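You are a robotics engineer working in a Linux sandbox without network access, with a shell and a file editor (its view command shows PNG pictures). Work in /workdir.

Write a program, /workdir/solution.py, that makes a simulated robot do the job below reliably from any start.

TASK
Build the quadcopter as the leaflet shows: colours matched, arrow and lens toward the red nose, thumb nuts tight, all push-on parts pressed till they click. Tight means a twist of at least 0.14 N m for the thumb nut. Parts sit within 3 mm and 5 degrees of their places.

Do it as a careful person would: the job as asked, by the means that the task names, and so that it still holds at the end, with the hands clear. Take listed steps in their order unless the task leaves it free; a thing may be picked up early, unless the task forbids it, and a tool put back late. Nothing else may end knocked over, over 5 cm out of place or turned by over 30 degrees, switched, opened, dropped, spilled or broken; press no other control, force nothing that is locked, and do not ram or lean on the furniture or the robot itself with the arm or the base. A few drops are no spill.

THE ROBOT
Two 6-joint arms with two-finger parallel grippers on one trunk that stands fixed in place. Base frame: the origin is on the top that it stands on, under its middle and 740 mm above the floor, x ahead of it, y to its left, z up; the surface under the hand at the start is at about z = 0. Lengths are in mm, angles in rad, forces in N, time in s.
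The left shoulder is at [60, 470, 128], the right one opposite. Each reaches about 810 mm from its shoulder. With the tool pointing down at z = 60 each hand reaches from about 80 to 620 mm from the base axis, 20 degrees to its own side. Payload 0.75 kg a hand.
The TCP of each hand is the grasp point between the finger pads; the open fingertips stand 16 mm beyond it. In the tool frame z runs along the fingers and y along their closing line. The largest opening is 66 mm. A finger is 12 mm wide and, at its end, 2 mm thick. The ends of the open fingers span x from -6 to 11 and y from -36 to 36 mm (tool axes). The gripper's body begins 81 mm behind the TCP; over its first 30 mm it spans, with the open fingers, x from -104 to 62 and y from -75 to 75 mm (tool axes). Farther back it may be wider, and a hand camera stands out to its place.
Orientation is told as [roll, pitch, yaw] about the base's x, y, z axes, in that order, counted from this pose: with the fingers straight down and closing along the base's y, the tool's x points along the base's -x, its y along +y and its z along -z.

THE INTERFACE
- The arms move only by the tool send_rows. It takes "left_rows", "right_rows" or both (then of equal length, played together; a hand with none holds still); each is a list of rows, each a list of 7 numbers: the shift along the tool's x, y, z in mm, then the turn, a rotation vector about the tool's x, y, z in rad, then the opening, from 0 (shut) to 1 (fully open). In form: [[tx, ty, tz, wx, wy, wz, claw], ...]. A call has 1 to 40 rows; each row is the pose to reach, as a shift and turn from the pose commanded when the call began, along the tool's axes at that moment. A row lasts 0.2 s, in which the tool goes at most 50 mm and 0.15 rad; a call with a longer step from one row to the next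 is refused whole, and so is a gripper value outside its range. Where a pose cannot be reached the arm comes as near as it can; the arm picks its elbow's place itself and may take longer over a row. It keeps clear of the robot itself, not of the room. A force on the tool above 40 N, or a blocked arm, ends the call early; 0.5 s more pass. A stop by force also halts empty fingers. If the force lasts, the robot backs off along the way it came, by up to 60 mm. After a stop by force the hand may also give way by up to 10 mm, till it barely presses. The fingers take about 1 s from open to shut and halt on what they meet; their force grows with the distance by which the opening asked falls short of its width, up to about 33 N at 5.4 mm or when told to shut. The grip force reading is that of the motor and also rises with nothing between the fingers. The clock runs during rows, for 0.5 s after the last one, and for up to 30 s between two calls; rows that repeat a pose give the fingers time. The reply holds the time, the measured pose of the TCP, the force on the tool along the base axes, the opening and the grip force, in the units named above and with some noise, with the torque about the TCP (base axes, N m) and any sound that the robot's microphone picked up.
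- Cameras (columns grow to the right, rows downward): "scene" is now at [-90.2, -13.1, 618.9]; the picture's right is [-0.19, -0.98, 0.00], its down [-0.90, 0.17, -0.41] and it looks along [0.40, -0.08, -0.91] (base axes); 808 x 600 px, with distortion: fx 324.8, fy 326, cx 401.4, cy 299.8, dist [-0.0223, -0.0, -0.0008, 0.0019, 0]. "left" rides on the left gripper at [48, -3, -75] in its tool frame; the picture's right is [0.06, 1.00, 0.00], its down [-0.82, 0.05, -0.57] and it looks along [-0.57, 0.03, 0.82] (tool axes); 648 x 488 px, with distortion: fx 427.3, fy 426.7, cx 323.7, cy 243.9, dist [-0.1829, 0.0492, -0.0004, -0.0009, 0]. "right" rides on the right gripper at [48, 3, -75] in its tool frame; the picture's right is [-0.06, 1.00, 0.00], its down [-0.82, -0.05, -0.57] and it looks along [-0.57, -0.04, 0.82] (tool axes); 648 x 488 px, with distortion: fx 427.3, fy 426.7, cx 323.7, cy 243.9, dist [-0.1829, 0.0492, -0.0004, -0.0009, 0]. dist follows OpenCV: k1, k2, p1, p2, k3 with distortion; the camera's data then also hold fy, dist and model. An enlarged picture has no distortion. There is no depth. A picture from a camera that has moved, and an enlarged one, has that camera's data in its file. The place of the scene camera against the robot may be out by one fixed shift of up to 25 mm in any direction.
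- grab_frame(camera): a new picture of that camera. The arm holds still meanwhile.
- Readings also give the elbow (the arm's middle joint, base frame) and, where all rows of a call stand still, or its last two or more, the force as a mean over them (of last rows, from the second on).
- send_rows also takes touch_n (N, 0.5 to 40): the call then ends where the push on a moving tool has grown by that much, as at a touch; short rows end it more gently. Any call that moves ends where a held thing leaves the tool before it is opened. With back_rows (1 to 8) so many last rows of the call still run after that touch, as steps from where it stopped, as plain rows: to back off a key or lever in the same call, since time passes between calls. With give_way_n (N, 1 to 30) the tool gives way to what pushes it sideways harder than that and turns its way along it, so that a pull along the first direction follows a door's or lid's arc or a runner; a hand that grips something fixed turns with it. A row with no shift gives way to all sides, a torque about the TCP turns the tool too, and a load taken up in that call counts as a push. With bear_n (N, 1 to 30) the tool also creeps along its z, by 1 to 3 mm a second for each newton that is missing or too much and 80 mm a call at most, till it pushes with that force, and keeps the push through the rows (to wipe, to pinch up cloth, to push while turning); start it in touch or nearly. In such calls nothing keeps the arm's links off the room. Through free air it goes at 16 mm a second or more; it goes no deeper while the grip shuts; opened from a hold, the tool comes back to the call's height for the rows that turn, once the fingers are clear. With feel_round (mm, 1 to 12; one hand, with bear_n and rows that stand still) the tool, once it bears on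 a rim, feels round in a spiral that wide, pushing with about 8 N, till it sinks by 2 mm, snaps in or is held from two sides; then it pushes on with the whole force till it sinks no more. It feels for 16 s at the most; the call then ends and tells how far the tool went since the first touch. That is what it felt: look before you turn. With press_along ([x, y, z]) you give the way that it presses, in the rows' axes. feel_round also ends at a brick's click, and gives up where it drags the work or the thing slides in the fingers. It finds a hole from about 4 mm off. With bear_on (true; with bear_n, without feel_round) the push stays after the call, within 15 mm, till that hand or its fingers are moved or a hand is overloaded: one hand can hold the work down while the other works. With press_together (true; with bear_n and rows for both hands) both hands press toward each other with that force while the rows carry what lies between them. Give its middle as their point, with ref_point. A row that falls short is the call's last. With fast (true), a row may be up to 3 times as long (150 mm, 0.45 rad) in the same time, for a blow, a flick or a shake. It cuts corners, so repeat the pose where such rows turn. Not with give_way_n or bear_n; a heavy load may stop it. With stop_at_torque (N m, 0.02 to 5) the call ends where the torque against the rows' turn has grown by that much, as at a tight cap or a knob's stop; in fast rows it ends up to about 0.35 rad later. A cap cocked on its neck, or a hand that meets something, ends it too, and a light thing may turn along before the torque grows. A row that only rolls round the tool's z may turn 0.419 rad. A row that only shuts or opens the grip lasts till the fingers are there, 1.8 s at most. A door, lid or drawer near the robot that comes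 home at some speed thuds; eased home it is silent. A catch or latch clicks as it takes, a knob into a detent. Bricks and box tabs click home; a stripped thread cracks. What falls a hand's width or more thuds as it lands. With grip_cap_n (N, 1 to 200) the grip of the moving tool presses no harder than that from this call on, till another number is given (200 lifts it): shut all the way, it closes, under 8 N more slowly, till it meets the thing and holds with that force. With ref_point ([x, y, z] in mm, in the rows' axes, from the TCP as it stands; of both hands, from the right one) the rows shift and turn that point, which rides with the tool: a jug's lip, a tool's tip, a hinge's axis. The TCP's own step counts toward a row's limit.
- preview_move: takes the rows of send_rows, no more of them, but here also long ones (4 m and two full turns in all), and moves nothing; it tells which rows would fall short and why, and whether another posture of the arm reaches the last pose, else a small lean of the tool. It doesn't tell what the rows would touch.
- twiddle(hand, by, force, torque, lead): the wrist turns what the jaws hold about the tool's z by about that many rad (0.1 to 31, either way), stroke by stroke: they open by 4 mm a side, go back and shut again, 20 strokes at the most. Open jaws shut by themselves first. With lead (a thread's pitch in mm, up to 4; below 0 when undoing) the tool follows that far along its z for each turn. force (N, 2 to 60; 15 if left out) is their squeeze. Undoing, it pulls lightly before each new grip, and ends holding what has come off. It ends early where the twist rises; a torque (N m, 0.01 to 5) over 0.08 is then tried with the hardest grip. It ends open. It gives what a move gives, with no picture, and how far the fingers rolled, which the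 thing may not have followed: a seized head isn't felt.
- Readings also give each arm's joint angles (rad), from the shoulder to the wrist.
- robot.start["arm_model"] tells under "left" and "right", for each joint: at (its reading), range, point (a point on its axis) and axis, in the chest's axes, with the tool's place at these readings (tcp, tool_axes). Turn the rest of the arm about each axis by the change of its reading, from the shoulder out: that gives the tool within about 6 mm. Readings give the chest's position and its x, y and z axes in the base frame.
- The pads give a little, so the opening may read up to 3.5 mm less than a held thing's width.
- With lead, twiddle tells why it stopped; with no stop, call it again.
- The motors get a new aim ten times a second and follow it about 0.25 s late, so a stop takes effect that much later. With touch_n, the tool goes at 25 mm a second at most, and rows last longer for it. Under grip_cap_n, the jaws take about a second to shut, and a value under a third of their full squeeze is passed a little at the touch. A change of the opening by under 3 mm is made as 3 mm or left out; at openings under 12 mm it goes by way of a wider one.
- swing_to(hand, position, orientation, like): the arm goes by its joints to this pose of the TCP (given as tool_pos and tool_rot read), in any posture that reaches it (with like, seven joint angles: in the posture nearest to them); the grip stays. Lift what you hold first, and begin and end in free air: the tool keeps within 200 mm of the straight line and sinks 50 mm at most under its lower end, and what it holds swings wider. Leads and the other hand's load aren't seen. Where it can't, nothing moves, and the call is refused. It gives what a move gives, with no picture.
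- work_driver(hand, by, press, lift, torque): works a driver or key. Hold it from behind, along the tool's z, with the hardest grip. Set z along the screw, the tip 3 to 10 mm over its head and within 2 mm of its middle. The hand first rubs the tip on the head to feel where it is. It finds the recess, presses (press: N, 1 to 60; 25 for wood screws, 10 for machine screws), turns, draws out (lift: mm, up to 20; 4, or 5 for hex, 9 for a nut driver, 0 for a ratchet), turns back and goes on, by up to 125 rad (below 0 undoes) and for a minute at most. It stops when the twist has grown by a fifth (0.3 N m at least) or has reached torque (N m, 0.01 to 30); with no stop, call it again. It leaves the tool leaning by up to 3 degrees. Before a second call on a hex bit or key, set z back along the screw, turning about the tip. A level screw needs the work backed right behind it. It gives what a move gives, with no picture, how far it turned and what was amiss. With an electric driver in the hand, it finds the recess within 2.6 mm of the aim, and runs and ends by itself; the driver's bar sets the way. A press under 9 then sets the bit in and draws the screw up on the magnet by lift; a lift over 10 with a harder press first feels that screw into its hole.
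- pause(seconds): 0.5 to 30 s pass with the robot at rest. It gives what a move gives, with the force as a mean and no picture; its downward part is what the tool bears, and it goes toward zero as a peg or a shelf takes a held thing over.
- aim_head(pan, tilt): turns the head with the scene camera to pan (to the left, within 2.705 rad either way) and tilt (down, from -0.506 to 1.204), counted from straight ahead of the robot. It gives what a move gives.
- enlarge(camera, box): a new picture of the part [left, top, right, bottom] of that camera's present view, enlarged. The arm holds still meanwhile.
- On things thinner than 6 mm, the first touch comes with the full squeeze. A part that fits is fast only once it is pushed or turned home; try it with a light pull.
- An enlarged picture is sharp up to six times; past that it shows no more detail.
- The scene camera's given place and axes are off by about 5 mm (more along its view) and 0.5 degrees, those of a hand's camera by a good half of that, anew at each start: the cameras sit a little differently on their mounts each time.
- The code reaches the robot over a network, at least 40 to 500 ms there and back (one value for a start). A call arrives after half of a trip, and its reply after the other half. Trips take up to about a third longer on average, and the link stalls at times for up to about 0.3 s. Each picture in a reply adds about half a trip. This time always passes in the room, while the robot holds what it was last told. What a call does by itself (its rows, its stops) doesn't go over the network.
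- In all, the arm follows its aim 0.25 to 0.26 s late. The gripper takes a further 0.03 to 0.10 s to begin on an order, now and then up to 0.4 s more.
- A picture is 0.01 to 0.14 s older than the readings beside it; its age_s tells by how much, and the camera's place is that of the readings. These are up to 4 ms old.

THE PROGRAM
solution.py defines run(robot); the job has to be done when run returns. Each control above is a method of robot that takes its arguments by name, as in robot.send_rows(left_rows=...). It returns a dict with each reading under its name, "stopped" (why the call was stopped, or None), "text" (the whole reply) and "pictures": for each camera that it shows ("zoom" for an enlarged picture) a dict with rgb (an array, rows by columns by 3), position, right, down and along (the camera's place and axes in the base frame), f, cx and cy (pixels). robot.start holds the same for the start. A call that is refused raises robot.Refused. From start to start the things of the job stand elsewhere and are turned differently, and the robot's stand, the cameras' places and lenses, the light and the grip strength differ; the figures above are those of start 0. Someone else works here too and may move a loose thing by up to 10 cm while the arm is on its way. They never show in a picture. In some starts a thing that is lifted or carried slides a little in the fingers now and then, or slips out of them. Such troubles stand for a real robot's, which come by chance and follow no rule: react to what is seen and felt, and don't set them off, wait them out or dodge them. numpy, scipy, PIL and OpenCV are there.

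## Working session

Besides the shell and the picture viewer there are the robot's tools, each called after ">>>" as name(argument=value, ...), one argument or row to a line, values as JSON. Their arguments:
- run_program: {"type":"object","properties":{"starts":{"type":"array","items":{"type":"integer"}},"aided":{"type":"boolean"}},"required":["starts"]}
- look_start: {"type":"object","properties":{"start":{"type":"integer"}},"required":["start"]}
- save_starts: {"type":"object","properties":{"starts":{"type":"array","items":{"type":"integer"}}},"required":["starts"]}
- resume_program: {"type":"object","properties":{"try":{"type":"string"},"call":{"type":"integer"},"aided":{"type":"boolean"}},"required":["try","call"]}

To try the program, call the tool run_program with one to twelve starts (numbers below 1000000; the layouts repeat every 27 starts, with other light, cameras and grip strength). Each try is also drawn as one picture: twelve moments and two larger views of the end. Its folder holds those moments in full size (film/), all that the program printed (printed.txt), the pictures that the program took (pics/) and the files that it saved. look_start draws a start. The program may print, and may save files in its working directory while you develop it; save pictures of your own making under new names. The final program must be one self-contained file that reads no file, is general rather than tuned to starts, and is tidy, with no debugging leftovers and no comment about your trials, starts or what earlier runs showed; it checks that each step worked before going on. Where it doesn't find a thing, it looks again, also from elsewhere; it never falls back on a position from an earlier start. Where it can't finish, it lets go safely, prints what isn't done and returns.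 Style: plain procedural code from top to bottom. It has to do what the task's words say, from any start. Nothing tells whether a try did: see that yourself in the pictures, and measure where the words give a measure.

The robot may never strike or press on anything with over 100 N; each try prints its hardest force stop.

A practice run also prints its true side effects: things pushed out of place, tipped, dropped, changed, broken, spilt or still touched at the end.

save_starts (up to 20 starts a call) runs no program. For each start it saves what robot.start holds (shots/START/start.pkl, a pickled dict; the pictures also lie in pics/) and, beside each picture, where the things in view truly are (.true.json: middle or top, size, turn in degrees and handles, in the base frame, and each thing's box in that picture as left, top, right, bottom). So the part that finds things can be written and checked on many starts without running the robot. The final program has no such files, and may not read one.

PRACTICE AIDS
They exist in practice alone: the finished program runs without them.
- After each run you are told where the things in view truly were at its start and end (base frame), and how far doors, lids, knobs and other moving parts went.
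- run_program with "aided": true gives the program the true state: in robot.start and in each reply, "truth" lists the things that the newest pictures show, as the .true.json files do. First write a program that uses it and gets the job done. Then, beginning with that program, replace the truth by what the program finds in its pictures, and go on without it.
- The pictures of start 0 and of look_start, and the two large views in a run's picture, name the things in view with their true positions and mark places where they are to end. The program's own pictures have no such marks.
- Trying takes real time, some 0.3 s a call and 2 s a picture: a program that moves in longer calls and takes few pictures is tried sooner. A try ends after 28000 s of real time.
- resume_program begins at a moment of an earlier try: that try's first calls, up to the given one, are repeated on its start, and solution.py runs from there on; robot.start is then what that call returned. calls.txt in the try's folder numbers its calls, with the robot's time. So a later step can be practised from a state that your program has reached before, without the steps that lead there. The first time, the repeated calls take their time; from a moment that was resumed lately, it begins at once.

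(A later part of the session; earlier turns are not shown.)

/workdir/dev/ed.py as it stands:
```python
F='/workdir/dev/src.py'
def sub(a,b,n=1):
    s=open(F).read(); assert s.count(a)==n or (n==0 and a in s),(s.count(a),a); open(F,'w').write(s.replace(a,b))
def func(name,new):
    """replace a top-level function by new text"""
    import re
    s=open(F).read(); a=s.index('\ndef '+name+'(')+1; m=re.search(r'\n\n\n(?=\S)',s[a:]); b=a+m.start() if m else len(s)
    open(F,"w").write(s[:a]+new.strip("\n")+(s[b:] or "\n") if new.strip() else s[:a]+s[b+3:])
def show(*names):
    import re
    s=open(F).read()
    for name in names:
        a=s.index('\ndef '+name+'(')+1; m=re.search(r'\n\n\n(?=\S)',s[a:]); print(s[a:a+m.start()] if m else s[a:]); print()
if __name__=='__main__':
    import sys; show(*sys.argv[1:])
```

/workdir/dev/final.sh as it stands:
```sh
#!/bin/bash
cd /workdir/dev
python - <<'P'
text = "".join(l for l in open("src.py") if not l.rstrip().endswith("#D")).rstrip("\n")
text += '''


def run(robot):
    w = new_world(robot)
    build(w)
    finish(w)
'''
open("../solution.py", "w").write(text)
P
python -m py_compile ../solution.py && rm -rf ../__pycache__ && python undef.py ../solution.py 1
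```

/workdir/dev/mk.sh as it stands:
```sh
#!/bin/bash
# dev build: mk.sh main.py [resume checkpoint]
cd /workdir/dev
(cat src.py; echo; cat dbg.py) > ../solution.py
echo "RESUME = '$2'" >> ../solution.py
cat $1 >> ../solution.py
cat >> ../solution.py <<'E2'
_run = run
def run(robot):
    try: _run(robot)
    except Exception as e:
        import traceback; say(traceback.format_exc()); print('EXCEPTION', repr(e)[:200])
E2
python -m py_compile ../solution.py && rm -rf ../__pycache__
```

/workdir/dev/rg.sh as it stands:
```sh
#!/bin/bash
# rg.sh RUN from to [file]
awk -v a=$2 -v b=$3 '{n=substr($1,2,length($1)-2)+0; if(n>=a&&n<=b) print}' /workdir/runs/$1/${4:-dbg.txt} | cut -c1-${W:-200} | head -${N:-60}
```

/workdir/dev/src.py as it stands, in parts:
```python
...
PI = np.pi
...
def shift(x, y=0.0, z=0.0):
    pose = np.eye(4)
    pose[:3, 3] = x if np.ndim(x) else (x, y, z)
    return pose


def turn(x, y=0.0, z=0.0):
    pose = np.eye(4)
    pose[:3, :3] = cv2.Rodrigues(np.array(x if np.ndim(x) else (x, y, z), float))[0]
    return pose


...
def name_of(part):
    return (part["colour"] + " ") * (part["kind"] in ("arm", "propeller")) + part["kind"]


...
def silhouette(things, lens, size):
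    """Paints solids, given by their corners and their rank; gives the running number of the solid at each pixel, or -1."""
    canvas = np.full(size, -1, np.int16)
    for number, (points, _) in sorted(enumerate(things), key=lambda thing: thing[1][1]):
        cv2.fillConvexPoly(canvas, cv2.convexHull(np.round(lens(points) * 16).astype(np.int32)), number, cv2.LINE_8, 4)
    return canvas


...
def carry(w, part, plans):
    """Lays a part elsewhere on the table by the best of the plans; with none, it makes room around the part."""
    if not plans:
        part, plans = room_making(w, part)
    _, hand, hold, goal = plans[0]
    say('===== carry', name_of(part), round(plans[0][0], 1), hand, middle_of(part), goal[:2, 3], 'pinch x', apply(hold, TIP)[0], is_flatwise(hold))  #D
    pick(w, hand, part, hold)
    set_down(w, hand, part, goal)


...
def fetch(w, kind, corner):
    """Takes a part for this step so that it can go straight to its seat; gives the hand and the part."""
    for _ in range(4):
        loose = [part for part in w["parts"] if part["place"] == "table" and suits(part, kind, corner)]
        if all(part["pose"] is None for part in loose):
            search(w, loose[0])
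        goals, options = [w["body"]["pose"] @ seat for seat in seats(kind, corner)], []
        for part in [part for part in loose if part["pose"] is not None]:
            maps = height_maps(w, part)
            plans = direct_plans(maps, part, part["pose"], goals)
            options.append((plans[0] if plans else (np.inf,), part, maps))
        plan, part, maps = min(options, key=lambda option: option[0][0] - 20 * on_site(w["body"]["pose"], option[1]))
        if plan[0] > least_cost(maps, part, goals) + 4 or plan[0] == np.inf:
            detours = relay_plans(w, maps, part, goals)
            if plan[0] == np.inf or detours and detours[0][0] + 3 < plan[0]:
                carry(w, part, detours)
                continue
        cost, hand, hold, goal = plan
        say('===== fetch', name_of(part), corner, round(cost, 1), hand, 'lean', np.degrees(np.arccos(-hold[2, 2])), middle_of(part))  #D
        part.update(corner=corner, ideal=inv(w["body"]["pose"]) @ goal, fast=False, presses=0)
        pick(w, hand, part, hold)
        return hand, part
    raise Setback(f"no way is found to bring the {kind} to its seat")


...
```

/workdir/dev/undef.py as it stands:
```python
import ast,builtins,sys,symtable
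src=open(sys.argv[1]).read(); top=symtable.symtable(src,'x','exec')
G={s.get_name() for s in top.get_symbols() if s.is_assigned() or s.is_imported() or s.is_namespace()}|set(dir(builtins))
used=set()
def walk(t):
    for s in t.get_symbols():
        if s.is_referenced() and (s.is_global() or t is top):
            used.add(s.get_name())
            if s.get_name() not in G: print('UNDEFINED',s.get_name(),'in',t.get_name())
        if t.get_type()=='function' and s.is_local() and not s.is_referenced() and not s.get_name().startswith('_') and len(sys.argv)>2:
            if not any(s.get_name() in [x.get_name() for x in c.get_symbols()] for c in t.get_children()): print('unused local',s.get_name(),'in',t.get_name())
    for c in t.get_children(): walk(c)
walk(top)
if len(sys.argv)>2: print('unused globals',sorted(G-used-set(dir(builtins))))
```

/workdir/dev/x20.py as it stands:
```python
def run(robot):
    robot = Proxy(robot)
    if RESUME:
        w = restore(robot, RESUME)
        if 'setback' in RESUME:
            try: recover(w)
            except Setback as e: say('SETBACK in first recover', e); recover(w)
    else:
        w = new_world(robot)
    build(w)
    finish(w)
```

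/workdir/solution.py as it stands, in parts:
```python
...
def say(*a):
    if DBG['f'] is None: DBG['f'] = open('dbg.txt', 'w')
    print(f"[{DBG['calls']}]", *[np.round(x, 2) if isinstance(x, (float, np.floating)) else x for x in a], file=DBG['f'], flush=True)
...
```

>>> run_program(
  starts=[2,5,8],
  aided=true,
)

```text
start 2: the program ran to its end; ended at 524 s after 266 calls; force stops 0; side effects: none; picture: runs/067_start2/film.png
truly, at the start (base frame, mm): drone body middle [241.0, 65.0, 15.0], turned 85.0 degrees; motor arm middle [187.0, 228.0, 19.0], turned 56.0 degrees; motor arm middle [260.0, 350.0, 19.0], turned 94.0 degrees; motor arm middle [386.0, 152.0, 19.0], turned 118.0 degrees; motor arm middle [373.0, 395.0, 19.0], turned 106.0 degrees; top deck middle [526.0, 269.0, 7.0], turned -78.0 degrees; flight controller middle [440.0, -226.0, 7.0], turned 171.0 degrees; canopy middle [495.0, -159.0, 12.0], turned 60.0 degrees; battery pack middle [282.0, -355.0, 13.0], turned 117.0 degrees; drone camera middle [217.0, -310.0, 11.0], turned -178.0 degrees; antenna middle [276.0, 226.0, 8.0], turned 139.0 degrees; propeller middle [417.0, -98.0, 9.0], turned -102.0 degrees; propeller middle [484.0, -390.0, 9.0], turned 3.0 degrees; propeller middle [471.0, 7.0, 9.0], turned 140.0 degrees; propeller middle [300.0, -161.0, 9.0], turned -70.0 degrees; thumb nut middle [320.0, -36.0, 7.0], turned 15.0 degrees
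truly, at the end (base frame, mm): drone body middle [241.0, 65.0, 15.0], turned 85.0 degrees; motor arm middle [187.0, 228.0, 19.0], turned 56.0 degrees; motor arm middle [260.0, 350.0, 19.0], turned 94.0 degrees; motor arm middle [386.0, 152.0, 19.0], turned 118.0 degrees; motor arm middle [373.0, 395.0, 19.0], turned 106.0 degrees; top deck middle [526.0, 269.0, 7.0], turned -78.0 degrees; flight controller middle [469.0, -99.0, 7.0], turned 36.0 degrees; canopy middle [112.0, -159.0, 12.0], turned -90.0 degrees; battery pack middle [271.0, -292.0, 13.0], turned -105.0 degrees; drone camera middle [217.0, -310.0, 11.0], turned -178.0 degrees; antenna middle [276.0, 226.0, 8.0], turned 139.0 degrees; propeller middle [417.0, -98.0, 9.0], turned -102.0 degrees; propeller middle [484.0, -390.0, 9.0], turned 3.0 degrees; propeller middle [471.0, 7.0, 9.0], turned 140.0 degrees; propeller middle [300.0, -161.0, 9.0], turned -70.0 degrees; thumb nut middle [320.0, -36.0, 7.0], turned 15.0 degrees
Not done: arm, arm, arm, arm, deck, nut, nut, nut, nut, controller, canopy, battery, camera, antenna, propeller, propeller, propeller, propeller

start 5: the program ran to its end; ended at 480 s after 262 calls; force stops 0; side effects: none; picture: runs/067_start5/film.png
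truly, at the start (base frame, mm): drone body middle [237.0, -91.0, 15.0], turned 45.0 degrees; motor arm middle [141.0, 107.0, 19.0], turned 118.0 degrees; motor arm middle [105.0, 271.0, 19.0], turned 51.0 degrees; motor arm middle [210.0, 221.0, 19.0], turned 93.0 degrees; motor arm middle [328.0, 345.0, 19.0], turned 123.0 degrees; top deck middle [396.0, 145.0, 7.0], turned 137.0 degrees; flight controller middle [400.0, -2.0, 7.0], turned -59.0 degrees; canopy middle [307.0, -502.0, 12.0], turned 0.0 degrees; battery pack middle [243.0, -403.0, 13.0], turned 128.0 degrees; drone camera middle [178.0, -398.0, 11.0], turned -6.0 degrees; antenna middle [211.0, 80.0, 8.0], turned 128.0 degrees; propeller middle [429.0, -238.0, 9.0], turned -31.0 degrees; propeller middle [496.0, -340.0, 9.0], turned 105.0 degrees; propeller middle [215.0, -317.0, 9.0], turned 31.0 degrees; propeller middle [397.0, -128.0, 9.0], turned -151.0 degrees; thumb nut middle [335.0, -232.0, 7.0], turned -135.0 degrees
truly, at the end (base frame, mm): drone body middle [237.0, -91.0, 15.0], turned 45.0 degrees; motor arm middle [141.0, 107.0, 19.0], turned 118.0 degrees; motor arm middle [105.0, 271.0, 19.0], turned 51.0 degrees; motor arm middle [210.0, 221.0, 19.0], turned 93.0 degrees; motor arm middle [328.0, 345.0, 19.0], turned 123.0 degrees; top deck middle [396.0, 145.0, 7.0], turned 137.0 degrees; flight controller middle [223.0, -272.0, 7.0], turned 62.0 degrees; canopy middle [307.0, -502.0, 12.0], turned 0.0 degrees; battery pack middle [440.0, -392.0, 13.0], turned 91.0 degrees; drone camera middle [178.0, -398.0, 11.0], turned -6.0 degrees; antenna middle [211.0, 80.0, 8.0], turned 128.0 degrees; propeller middle [429.0, -238.0, 9.0], turned -31.0 degrees; propeller middle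 [496.0, -340.0, 9.0], turned 105.0 degrees; propeller middle [215.0, -317.0, 9.0], turned 31.0 degrees; propeller middle [397.0, -128.0, 9.0], turned -151.0 degrees; thumb nut middle [335.0, -232.0, 7.0], turned -135.0 degrees
Not done: arm, arm, arm, arm, deck, nut, nut, nut, nut, controller, canopy, battery, camera, antenna, propeller, propeller, propeller, propeller

start 8: the program ran to its end; ended at 421 s after 207 calls; force stops 0; side effects: none; picture: runs/067_start8/film.png
truly, at the start (base frame, mm): drone body middle [189.0, 25.0, 15.0], turned -93.0 degrees; motor arm middle [177.0, 257.0, 19.0], turned 84.0 degrees; motor arm middle [199.0, 407.0, 19.0], turned 98.0 degrees; motor arm middle [455.0, 222.0, 19.0], turned 50.0 degrees; motor arm middle [269.0, 420.0, 19.0], turned 99.0 degrees; top deck middle [525.0, 410.0, 7.0], turned -6.0 degrees; flight controller middle [474.0, 112.0, 7.0], turned -173.0 degrees; canopy middle [465.0, -127.0, 12.0], turned 131.0 degrees; battery pack middle [425.0, -448.0, 13.0], turned 92.0 degrees; drone camera middle [279.0, -310.0, 11.0], turned 38.0 degrees; propeller middle [425.0, -37.0, 9.0], turned 130.0 degrees; propeller middle [309.0, -218.0, 9.0], turned 119.0 degrees; propeller middle [398.0, -322.0, 9.0], turned -50.0 degrees; thumb nut middle [587.0, -278.0, 7.0], turned 103.0 degrees; thumb nut middle [333.0, -52.0, 7.0], turned 107.0 degrees; thumb nut middle [445.0, -201.0, 7.0], turned -175.0 degrees
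truly, at the end (base frame, mm): drone body middle [189.0, 25.0, 15.0], turned -93.0 degrees; motor arm middle [177.0, 257.0, 19.0], turned 84.0 degrees; motor arm middle [199.0, 407.0, 19.0], turned 98.0 degrees; motor arm middle [455.0, 222.0, 19.0], turned 50.0 degrees; motor arm middle [269.0, 420.0, 19.0], turned 99.0 degrees; top deck middle [525.0, 410.0, 7.0], turned -6.0 degrees; flight controller middle [350.0, 180.0, 7.0], turned -136.0 degrees; canopy middle [465.0, -127.0, 12.0], turned 131.0 degrees; battery pack middle [486.0, -485.0, 13.0], turned 96.0 degrees; antenna middle [258.0, 155.0, 8.0], turned -2.0 degrees; propeller middle [215.0, -125.0, 9.0], turned 128.0 degrees; propeller middle [309.0, -218.0, 9.0], turned 119.0 degrees; propeller middle [398.0, -322.0, 9.0], turned -50.0 degrees; thumb nut middle [445.0, -201.0, 7.0], turned -175.0 degrees; thumb nut middle [387.0, -116.0, 7.0], turned 33.0 degrees
Not done: arm, arm, arm, arm, deck, nut, nut, nut, nut, controller, canopy, battery, camera, antenna, propeller, propeller, propeller, propeller
```

```bash
cd /workdir/runs; for s in 2 5 8; do echo "== $s"; grep -h "#####\|SETBACK" 067_start$s/dbg.txt | sed 's/##### //; s/battery pack/B/; s/flight controller/C/' | cut -c1-125; done
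```

```text
== 2
[63] DROPPED controller [ 369.67 -220.62   99.68] 97.13
[81] END controller down [ 0.  0. -1.] [ 466.59 -101.66    6.65] [('C', [469.0, -99.0, 7.0], 'tilt', 0, 36.0)]
[104] DROPPED battery [ 329.95 -400.94  106.01] 113.9
[116] END battery down [ 0. -0. -1.] [ 275.13 -276.29   13.01] [('B', [276.0, -275.0, 13.0], 'tilt', 0, -83.0)]
[138] DROPPED canopy [ 164.54 -200.01  105.23] 113.14
[150] SETBACK the canopy lies otherwise than it did
[152] TIPPED canopy down [-0. -0.  1.] [ 111.25 -206.48   12.03] [('canopy', [113.0, -205.0, 12.0], 'tilt', 180, -71.0)]
[182] SETBACK the canopy lies otherwise than it did
[184] TIPPED canopy down [-0.03  0.    1.  ] [ 147.84 -201.15   11.96] [('canopy', [149.0, -199.0, 12.0], 'tilt', 180, -90.0)
[215] TIPPED canopy down [ 1.   -0.01  0.01] [ 110.8  -159.03   20.84] [('canopy', [113.0, -157.0, 21.0], 'tilt', 90, -90.0)]
[250] END canopy down [ 0.  0. -1.] [ 109.95 -160.18   12.16] [('canopy', [112.0, -159.0, 12.0], 'tilt', 0, -90.0)]
[250] NO WAY controller
[253] SETBACK in drop the battery is not where it was
[263] END battery down [ 0.  0. -1.] [ 270.02 -293.59   13.  ] [('B', [271.0, -292.0, 13.0], 'tilt', 0, -105.0)]
[263] NO WAY controller
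== 5
[64] DROPPED controller [ 251.06 -200.61  105.25] 113.6
[75] END controller down [-0.  0. -1.] [ 224.53 -186.81    6.67] [('C', [228.0, -180.0, 7.0], 'tilt', 0, -119.0)]
[82] SETBACK in drop the battery is not where it was
[88] END battery down [-0.  0. -1.] [ 229.19 -470.27   13.04] [('B', [237.0, -463.0, 13.0], 'tilt', 0, 125.0)]
[88] NO WAY canopy
[109] DROPPED controller [ 369.54 -299.21  100.56] 105.4
[122] END controller down [-0.  0. -1.] [ 384.34 -324.74    6.67] [('C', [390.0, -316.0, 7.0], 'tilt', 0, -149.0)]
[143] DROPPED battery [ 308.71 -339.28  101.98] 96.14
[156] SETBACK the battery lies otherwise than it did
[158] TIPPED battery down [-0. -0.  1.] [ 422.9  -404.32   13.18] [('B', [430.0, -395.0, 13.0], 'tilt', 180, -30.0)]
[188] TIPPED battery down [0. 1. 0.] [ 429.6  -400.2    15.09] [('B', [437.0, -390.0, 15.0], 'tilt', 90, 6.0)]
[222] END battery down [-0. -0. -1.] [ 433.28 -401.7    13.01] [('B', [440.0, -392.0, 13.0], 'tilt', 0, 91.0)]
[244] DROPPED controller [ 188.84 -259.3    75.07] 112.53
[259] END controller down [ 0.  0. -1.] [ 217.78 -277.19    6.7 ] [('C', [223.0, -272.0, 7.0], 'tilt', 0, 62.0)]
== 8
[65] DROPPED controller [369.73 240.36  81.74] 97.72
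[74] TIPPED controller down [0. 0. 1.] [422.42 154.17   6.75] [('C', [419.0, 155.0, 7.0], 'tilt', 180, 31.0)]
[102] TIPPED controller down [ 0. -0.  1.] [352.34 177.58   6.53] [('C', [349.0, 179.0, 7.0], 'tilt', 180, 90.0)]
[131] TIPPED controller down [ 1.   -0.    0.03] [353.26 179.48  15.  ] [('C', [350.0, 181.0, 15.0], 'tilt', 90, -179.0)]
[162] SETBACK the controller lies otherwise than it did
[168] END controller down [-0.  0. -1.] [352.57 178.25   6.67] [('C', [350.0, 180.0, 7.0], 'tilt', 0, -136.0)]
[177] SETBACK in drop the battery is not where it was
[187] END battery down [ 0. -0. -1.] [ 489.4  -488.81   13.02] [('B', [486.0, -485.0, 13.0], 'tilt', 0, 96.0)]
[187] NO WAY canopy
[187] NO WAY controller
[194] SETBACK in drop the battery is not where it was
[204] END battery down [ 0. -0. -1.] [ 489.74 -488.58   13.01] [('B', [486.0, -485.0, 13.0], 'tilt', 0, 96.0)]
[204] NO WAY controller
```

```bash
cd /workdir/dev; N=6 ./rg.sh 067_start8 177 177; N=8 ./rg.sh 067_start5 82 82; N=9 ./rg.sh 067_start2 253 253; python - <<'P'
import cv2,glob,numpy as np
F=[]
for pat in ('067_start8/d0177*','067_start5/d0082*','067_start2/d0253*'):
    F+=sorted(glob.glob('/workdir/runs/'+pat+'.jpg'))[:1]
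I=[cv2.imread(f)[:,-648:] for f in F]
I=[cv2.resize(a,None,fx=.7,fy=.7,interpolation=cv2.INTER_AREA) for a in I]
cv2.imwrite('/tmp/m.png',np.hstack(I))
P
```

```text
[177]   observe battery 0.06 [-1.52  0.12  1.41 -0.13 -0.46 -0.25]
[177]   match battery []
[177] SETBACK in drop the battery is not where it was
[82]   observe battery 0.09 [-0.36 -0.27 -0.02 -1.24  1.61 -0.89]
[82]   match battery []
[82] SETBACK in drop the battery is not where it was
[253]   match battery [(0.13, 165), (0.1, -13)]
[253]   match battery [(0.06, 74), (0.07, -105), (0.01, 130), (0.02, -52)]
[253]   match battery [(0.12, 165), (0.13, -15), (0.04, 39), (0.04, -131)]
[253]   match battery [(0.12, -91), (0.1, 92)]
[253]   label 0.64 5.78 36.07
[253] SETBACK in drop the battery is not where it was
```

View /tmp/m.png

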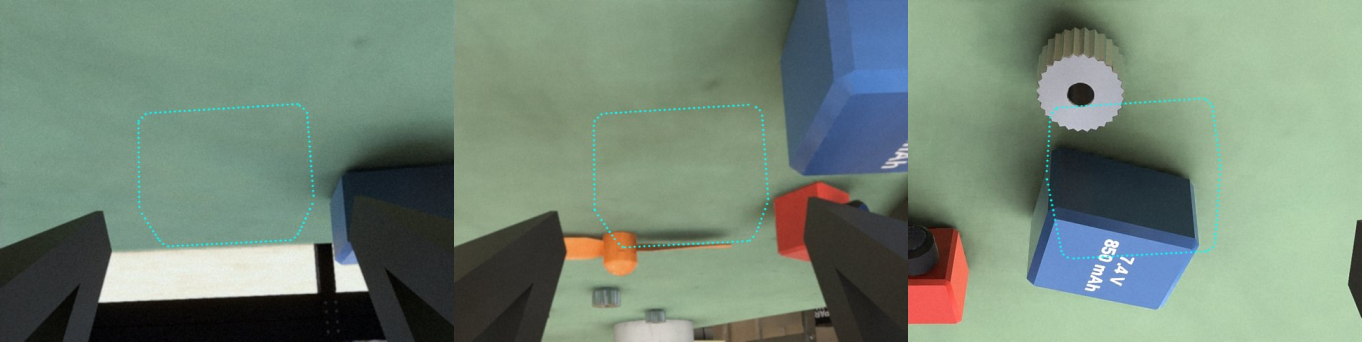

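```bash
cd /workdir/dev; cp src.py old/src067.py; ./mk.sh x20.py /workdir/runs/065_start109/ck1341_setback.pkl
```

```text
(no output)
```

>>> resume_program(
  try="065_start109",
  call=1341,
)

```text
start 109: the program ran to its end; ended at 2484 s after 425 calls; force stops 0; side effects: none; picture: runs/068_start109/film.png
truly, at the start (base frame, mm): drone body middle [352.0, -26.0, 15.0], turned -50.0 degrees; motor arm middle [79.0, 130.0, 19.0], turned 115.0 degrees; motor arm middle [104.0, 274.0, 19.0], turned 86.0 degrees; motor arm middle [234.0, 259.0, 19.0], turned 62.0 degrees; motor arm middle [345.0, 328.0, 19.0], turned 56.0 degrees; top deck middle [284.0, 494.0, 7.0], turned -38.0 degrees; flight controller middle [196.0, -76.0, 7.0], turned -46.0 degrees; canopy middle [305.0, 102.0, 12.0], turned 135.0 degrees; battery pack middle [220.0, -264.0, 13.0], turned -51.0 degrees; drone camera middle [220.0, -188.0, 11.0], turned -21.0 degrees; antenna middle [304.0, 178.0, 8.0], turned -121.0 degrees; propeller middle [360.0, -151.0, 9.0], turned 156.0 degrees; propeller middle [383.0, -439.0, 9.0], turned 142.0 degrees; propeller middle [498.0, -220.0, 9.0], turned -175.0 degrees; propeller middle [494.0, -328.0, 9.0], turned -160.0 degrees; thumb nut middle [77.0, -48.0, 7.0], turned 154.0 degrees
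truly, at the end (base frame, mm): drone body middle [241.0, 7.0, 15.0], turned 97.0 degrees; motor arm middle [288.0, -45.0, 22.0], turned -38.0 degrees; motor arm middle [173.0, -57.0, 22.0], turned -130.0 degrees; motor arm middle [161.0, 55.0, 22.0], turned 142.0 degrees; motor arm middle [273.0, 69.0, 22.0], turned 53.0 degrees; top deck middle [207.0, 2.0, 24.0], turned 97.0 degrees; canopy middle [224.0, 4.0, 33.0], turned 97.0 degrees; battery pack middle [174.0, -1.0, 34.0], turned 97.0 degrees; drone camera middle [274.0, 10.0, 32.0], turned 96.0 degrees; antenna middle [139.0, -5.0, 44.0], turned -157.0 degrees; propeller middle [138.0, 73.0, 45.0], turned -68.0 degrees; propeller middle [155.0, -79.0, 45.0], turned -41.0 degrees; propeller middle [311.0, -63.0, 45.0], turned 142.0 degrees; propeller middle [291.0, 92.0, 45.0], turned -97.0 degrees; thumb nut middle [262.0, -25.0, 27.0], turned 80.0 degrees; thumb nut middle [254.0, 43.0, 27.0], turned 69.0 degrees
antenna: the left hand is held up
The quadcopter is built.
```

```bash
cd /workdir/dev; grep -n -B9 "SETBACK antenna" ../runs/068_start109/dbg.txt | cut -c1-170; echo; grep -B12 -A3 "SETBACK controller" ../runs/065_start111/dbg.txt | cut -c1-170; echo; grep -B10 -A12 "SETBACK deck None the deck does" ../runs/065_start118/dbg.txt | cut -c1-170
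```

```text
105-[1483]    pressed 13 -1.18 [-1.1, -3.4, 14.2] [269.01  15.27]
106-[1489]   observe body 0.42 [ 0.51 -1.25 -1.3  -0.21 -0.48  0.67]
107-[1489] CHECK camera True q 0.72 off seat [-0.91 -0.04  0.7  -0.59 -2.48 -0.95]
108-[1489] CHECKPOINT cameraNone cpu 21 real 1011
109-[1489] ===== carry antenna 1.3 left [302.75 182.9    7.65] [310. 200.] pinch x 1.44 False
110-[1494]   match antenna [(0.25, -2)]
111-[1494]   match antenna [(0.85, -119)]
112-[1494]   observe antenna 0.85 [-0.95 -2.02  1.78 -0.59 -0.71  0.01]
113-[1498]   observe antenna 0.83 [-0.94 -0.7   0.23  0.7   0.39 -0.01]
114:[1502] SETBACK antenna None the left hand is held up

[1179]    nudge [0.45 1.32 0.76]
[1179] ATTEMPT controller (0, 0) height 0.76
[1180]    pressed 9 0.04 [-2.7, 0.1, 11.3] [214.52  27.84]
[1181]    pressed 13 0.17 [2.0, 9.5, 20.1] [214.41  27.66]
[1182]    pressed 17 0.46 [2.2, 10.6, 24.8] [214.31  27.85]
[1183]    pressed 20 0.54 [3.7, 12.0, 27.9] [214.22  27.78]
[1184]    pressed 23 0.6 [2.8, 11.7, 29.8] [214.14  27.72]
[1185]    pressed 26 0.45 [1.5, 7.8, 34.7] [213.9   27.51]
[1191]   observe body 0.36 [-0.49 -0.19  0.54 -0.2   0.23 -0.11]
[1191] CHECK controller False q 0.75 off seat [-0.51 -0.1   1.91 -0.03  0.92  0.92]
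[1196]   observe body 0.47 [-1.16 -0.18 -0.16 -0.7   1.03 -0.03]
[1196] CHECK controller False q 0.62 off seat [-0.89 -1.76  3.87 -5.09  4.72  0.87]
[1196] SETBACK controller None the controller does not sit right
[1196] CHECKPOINT setback cpu 128 real 1531
[1198] ===== fetch controller None 0.0 left lean 0.0 [214.84  28.03  31.58]
[1202]   observe body 0.37 [ 0.17  0.   -0.01 -0.21  0.03 -0.32]

[384]    lower 6.52 [ 0.29 -0.2   6.4 ]
[385]    lower 3.02 [0.2  0.01 3.73]
[386]    lower 1.32 [0.19 0.22 1.33]
[387]    lower -0.38 [0.18 0.08 1.14]
[388]    lower -2.08 [ 0.29 -0.47  1.14]
[389]    nudge [ 0.18 -0.27  0.44]
[389] ATTEMPT deck (0, 0) height 0.44
[390]    pressed 3 -0.1 [0.3, -1.0, 7.9] [238.47 -18.35]
[396]   observe body 0.57 [-0.43  0.83 -0.2  -0.53  0.15 -0.42]
[396] CHECK deck False q 0.28 off seat [ 0.09  0.84  0.66 -6.18  0.29  0.55]
[396] SETBACK deck None the deck does not sit right
[396] CHECKPOINT setback cpu 37 real 393
[455] SETBACK deck None the deck is not to be seen on the table
[455] CHECKPOINT setback cpu 49 real 468
[460]   observe body 0.51 [-0.88 -2.2   0.58 -0.76  0.47  0.1 ]
[460] CHECK deck False q 0.52 off seat [-0.13  0.26 -0.06 -3.44  0.61 -0.43]
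[465] CHECKPOINT deckNone cpu 50 real 476
[465] ===== fetch nut 0 0.7 left lean 0.0 [109.51 138.96   6.48]
[469]   match nut [(0.4, -7)]
[469]   observe nut 0.53 [-0.71 -0.32  0.03 -0.07  0.29 -0.9 ]
[473]   observe nut 0.55 [ 0.06 -0.12  0.1   0.36 -0.14 -1.36]
[477] closed 18.0 32.9 [-0.    0.54 -0.39  0.26 -0.07  0.82]
[480] grip nut q 0.61 2 change [ 0.02  0.06 -0.34  0.03  0.41  0.01] open 18.0
```

```bash
cd /workdir/dev; N=14 W=190 ./rg.sh 068_start109 1496 1506 moves.txt;  N=14 W=150 ./rg.sh 068_start109 1502 1530; python - <<'P'
import cv2,glob,numpy as np
F=[]
for pat in ('068_start109/d1498*','065_start111/d1191*','065_start111/d1196*','065_start118/d0396*'):
    F+=sorted(glob.glob('/workdir/runs/'+pat+'.jpg'))[:1]
I=[cv2.imread(f)[:,-648:] for f in F]
I=[cv2.resize(a,None,fx=.7,fy=.7,interpolation=cv2.INTER_AREA) for a in I]
cv2.imwrite('/tmp/m.png',np.hstack(I))
P
```

```text
[1496] follow move_to l tip [285.69 153.32  21.35] dq [ 1.  3.  4.  2. -4. -1.] F [3.0, -11.2, -3.8] T [0.26, 0.1, 0.18] open 27.0
[1499] step_to steer l tip [287.96 157.18  18.54] dq [-2. -1.  2.  2. -2. -1.] F [3.1, -12.2, -3.4] T [0.18, 0.06, 0.13] open 26.8
[1499]    miss [ 0.34  0.45 -0.26]
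[1500] step_to steer l tip [288.17 157.9   17.89] dq [-11.  -5.  -3.   3.   0.  -6.] F [0.0, -9.6, 1.0] T [-0.12, -0.08, 0.02] open 27.0
[1500]    miss [ 2.42  3.93 -2.73]
[1501] step_to steer l tip [288.78 158.28  16.75] dq [-18.  -7. -11.   2.   3.  -8.] F [0.7, -13.3, 8.8] T [-0.2, -0.01, 0.08] open 27.0
[1501]    miss [ 4.09  7.76 -4.71]
[1502] step_to steer l tip [288.65 158.74  17.83] dq [-22. -16. -10.   5.   7. -13.] F [-6.1, 3.8, 14.0] T [-0.91, -0.14, -0.37] open 26.6
[1502]    miss [ 4.99  8.69 -8.9 ]
[1503] sink let_go l tip [282.59 147.37  33.95] dq [11.  2.  4. -1.  1.  5.] F [-2.8, 9.7, 1.9] T [-0.28, -0.08, -0.16] open 27.0
[1504] follow move_to l tip [265.6  119.25  64.75] dq [ 9.  1.  8. -5. -3.  3.] F [-2.5, 11.1, 0.8] T [-0.26, -0.02, -0.17] open 27.0
[1505] follow travel l tip [279.69 192.38 126.63] dq [-1.  6. -3.  1.  4.  0.] F [1.6, -3.9, -3.4] T [0.31, 0.0, 0.08] open 65.9
[1506] follow travel l tip [289.66 160.93  78.07] dq [ 2. -8.  7.  0. -2.  0.] F [0.6, -1.1, 4.3] T [0.24, 0.18, 0.08] open 65.9
[1502] SETBACK antenna None the left hand is held up
[1502] CHECKPOINT setback cpu 24 real 1022
[1504] ===== carry antenna 1.7 left [301.95 181.76   7.69] [350. 240.] pinch x 1.93 False
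[1508]   match antenna [(0.25, -1)]
[1508]   match antenna [(0.89, -119)]
[1508]   observe antenna 0.91 [ 0.43  0.04  0.73  0.62 -0.88 -0.15]
[1512]   observe antenna 0.9 [ 0.06  0.36  0.05 -0.14 -0.06 -0.06]
[1519] closed 12.5 32.8 [-0.41 -0.13 -0.02 -0.09  0.23 -0.28]
[1522] grip antenna q 0.93 2 change [ 0.43 -0.23 -0.57  0.08  1.39 -0.33] open 12.5
[1525] grip antenna q 0.63 2 change [-0.01 -0.07  0.86  0.01  1.36  0.02] open 12.3
```

View /tmp/m.png

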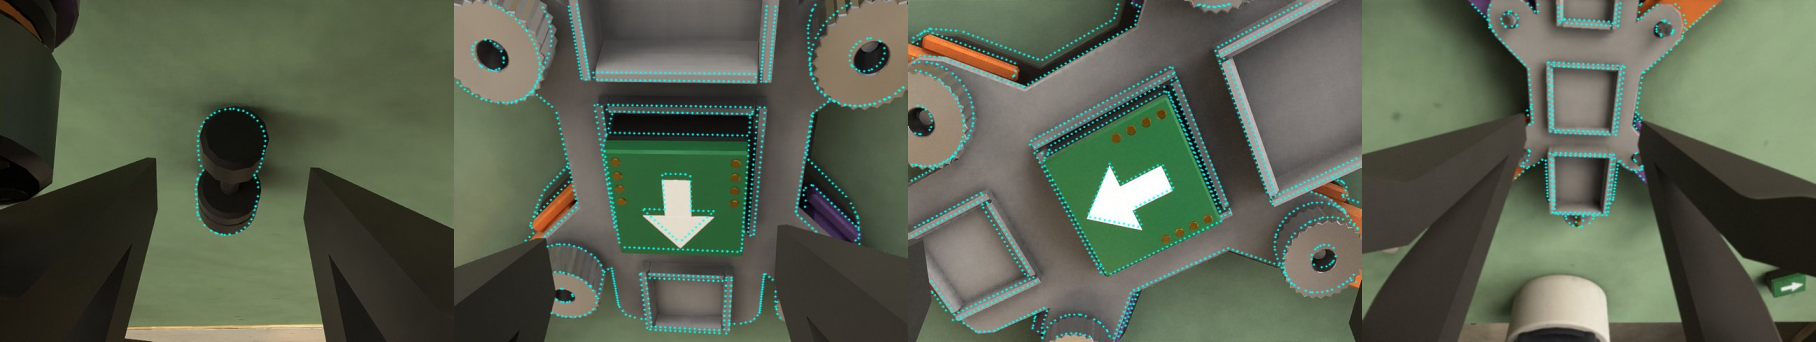

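```bash
cd /workdir/dev; ./final.sh | grep -v "unused local"; awk 'length>130{print FILENAME": "FNR": "length": "$0}' ../solution.py; grep -n "say(\|dump(\|dbg_\|note(\|checkpoint\|pickle\|open(" ../solution.py; grep -n "^\s*#" ../solution.py | grep -v -- "-----" | cut -c1-170; wc ../solution.py; ./final.sh | head
```

```text
unused globals ['run']
../solution.py: 562: 131:         canvas = silhouette([(p, -p.mean(0) @ along if on_its_side else p[:, 2].max()) for p in placed], lens, (2 * half + 1,) * 2)
../solution.py: 580: 131:     return [shift(spot[0], spot[1]) @ turn(0, 0, yaw) @ rest for yaw in np.arange(0, period + 0.01, PI / 12)[:-1 if period else 1]]
114:# hue and its tolerance (degrees), range of saturation, range of brightness
120:# bright metal mirrors the mat but where it faces up, so its looks change on a part that lies on its side
458:# kind, the colour that it is looked for by, how many there are
462:# the turn about its z after which a part looks the same, where that is not a full one
464:# the directions in a part's frame that may point down as it rests on the table: as laid out, and after a fall
606:# the area in mm2 that a part shows of the colour it is looked for by
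628:# An arm's error terms, with their usual values and spreads: six joint offsets, the sag of four joints,
629:# the fingers' place on the wrist, the stand's place, and a remainder that holds near one posture only.
1141:# points on the gripper, and how far the robot keeps them from the axis of the arm's base
1144:# how much more a strained posture counts at a seat than on the table
1146:# per kind: where the fingertips go (x, z), the width between them, and the turns of the hand that will do
1152:# where a tipped part is pinched (x, z, width), with the fingers closing along its x, its y or its z
1437:# waist's turn toward the middle, distance from the shoulder, lean outward
1742:# per kind: how far above its seat it first meets the drone, and below what height it has gone on
1746:# how far aside a part has strayed from its seat; how low an unturned nut comes only if it has missed its stud
  2311  15177 113910 ../solution.py
unused local face in solid
unused local .0 in genexpr
unused local bevel in block
unused local low in block
unused local high in block
unused local signs in block
unused local x in lathe
unused local y in lathe
unused local angles in lathe
unused local z0 in slab
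```

```bash
cd /workdir/dev; python - <<'P'
from ed import *
sub('''        canvas = silhouette([(p, -p.mean(0) @ along if on_its_side else p[:, 2].max()) for p in placed], lens, (2 * half + 1,) * 2)
''','''        ranks = [-p.mean(0) @ along if on_its_side else p[:, 2].max() for p in placed]
        canvas = silhouette(zip(placed, ranks), lens, (2 * half + 1,) * 2)
''')
sub('''    return [shift(spot[0], spot[1]) @ turn(0, 0, yaw) @ rest for yaw in np.arange(0, period + 0.01, PI / 12)[:-1 if period else 1]]
''','''    yaws = np.arange(0, period - 0.01, PI / 12) if period else [0]
    return [shift(spot[0], spot[1]) @ turn(0, 0, yaw) @ rest for yaw in yaws]
''')
sub('''        cost, hand, hold, goal = plan
        say('===== fetch', name_of(part), corner, round(cost, 1),''','''        _, hand, hold, goal = plan
        say('===== fetch', name_of(part), corner, round(plan[0], 1),''')
P
cp src.py old/src068.py; ./final.sh | grep -v "unused local"; awk 'length>126{print FNR": "length}' ../solution.py | tr '\n' ' '
```

```text
unused globals ['run']
785: 130 812: 130 960: 128 1440: 127 1544: 127 1556: 129 2070: 129 
```

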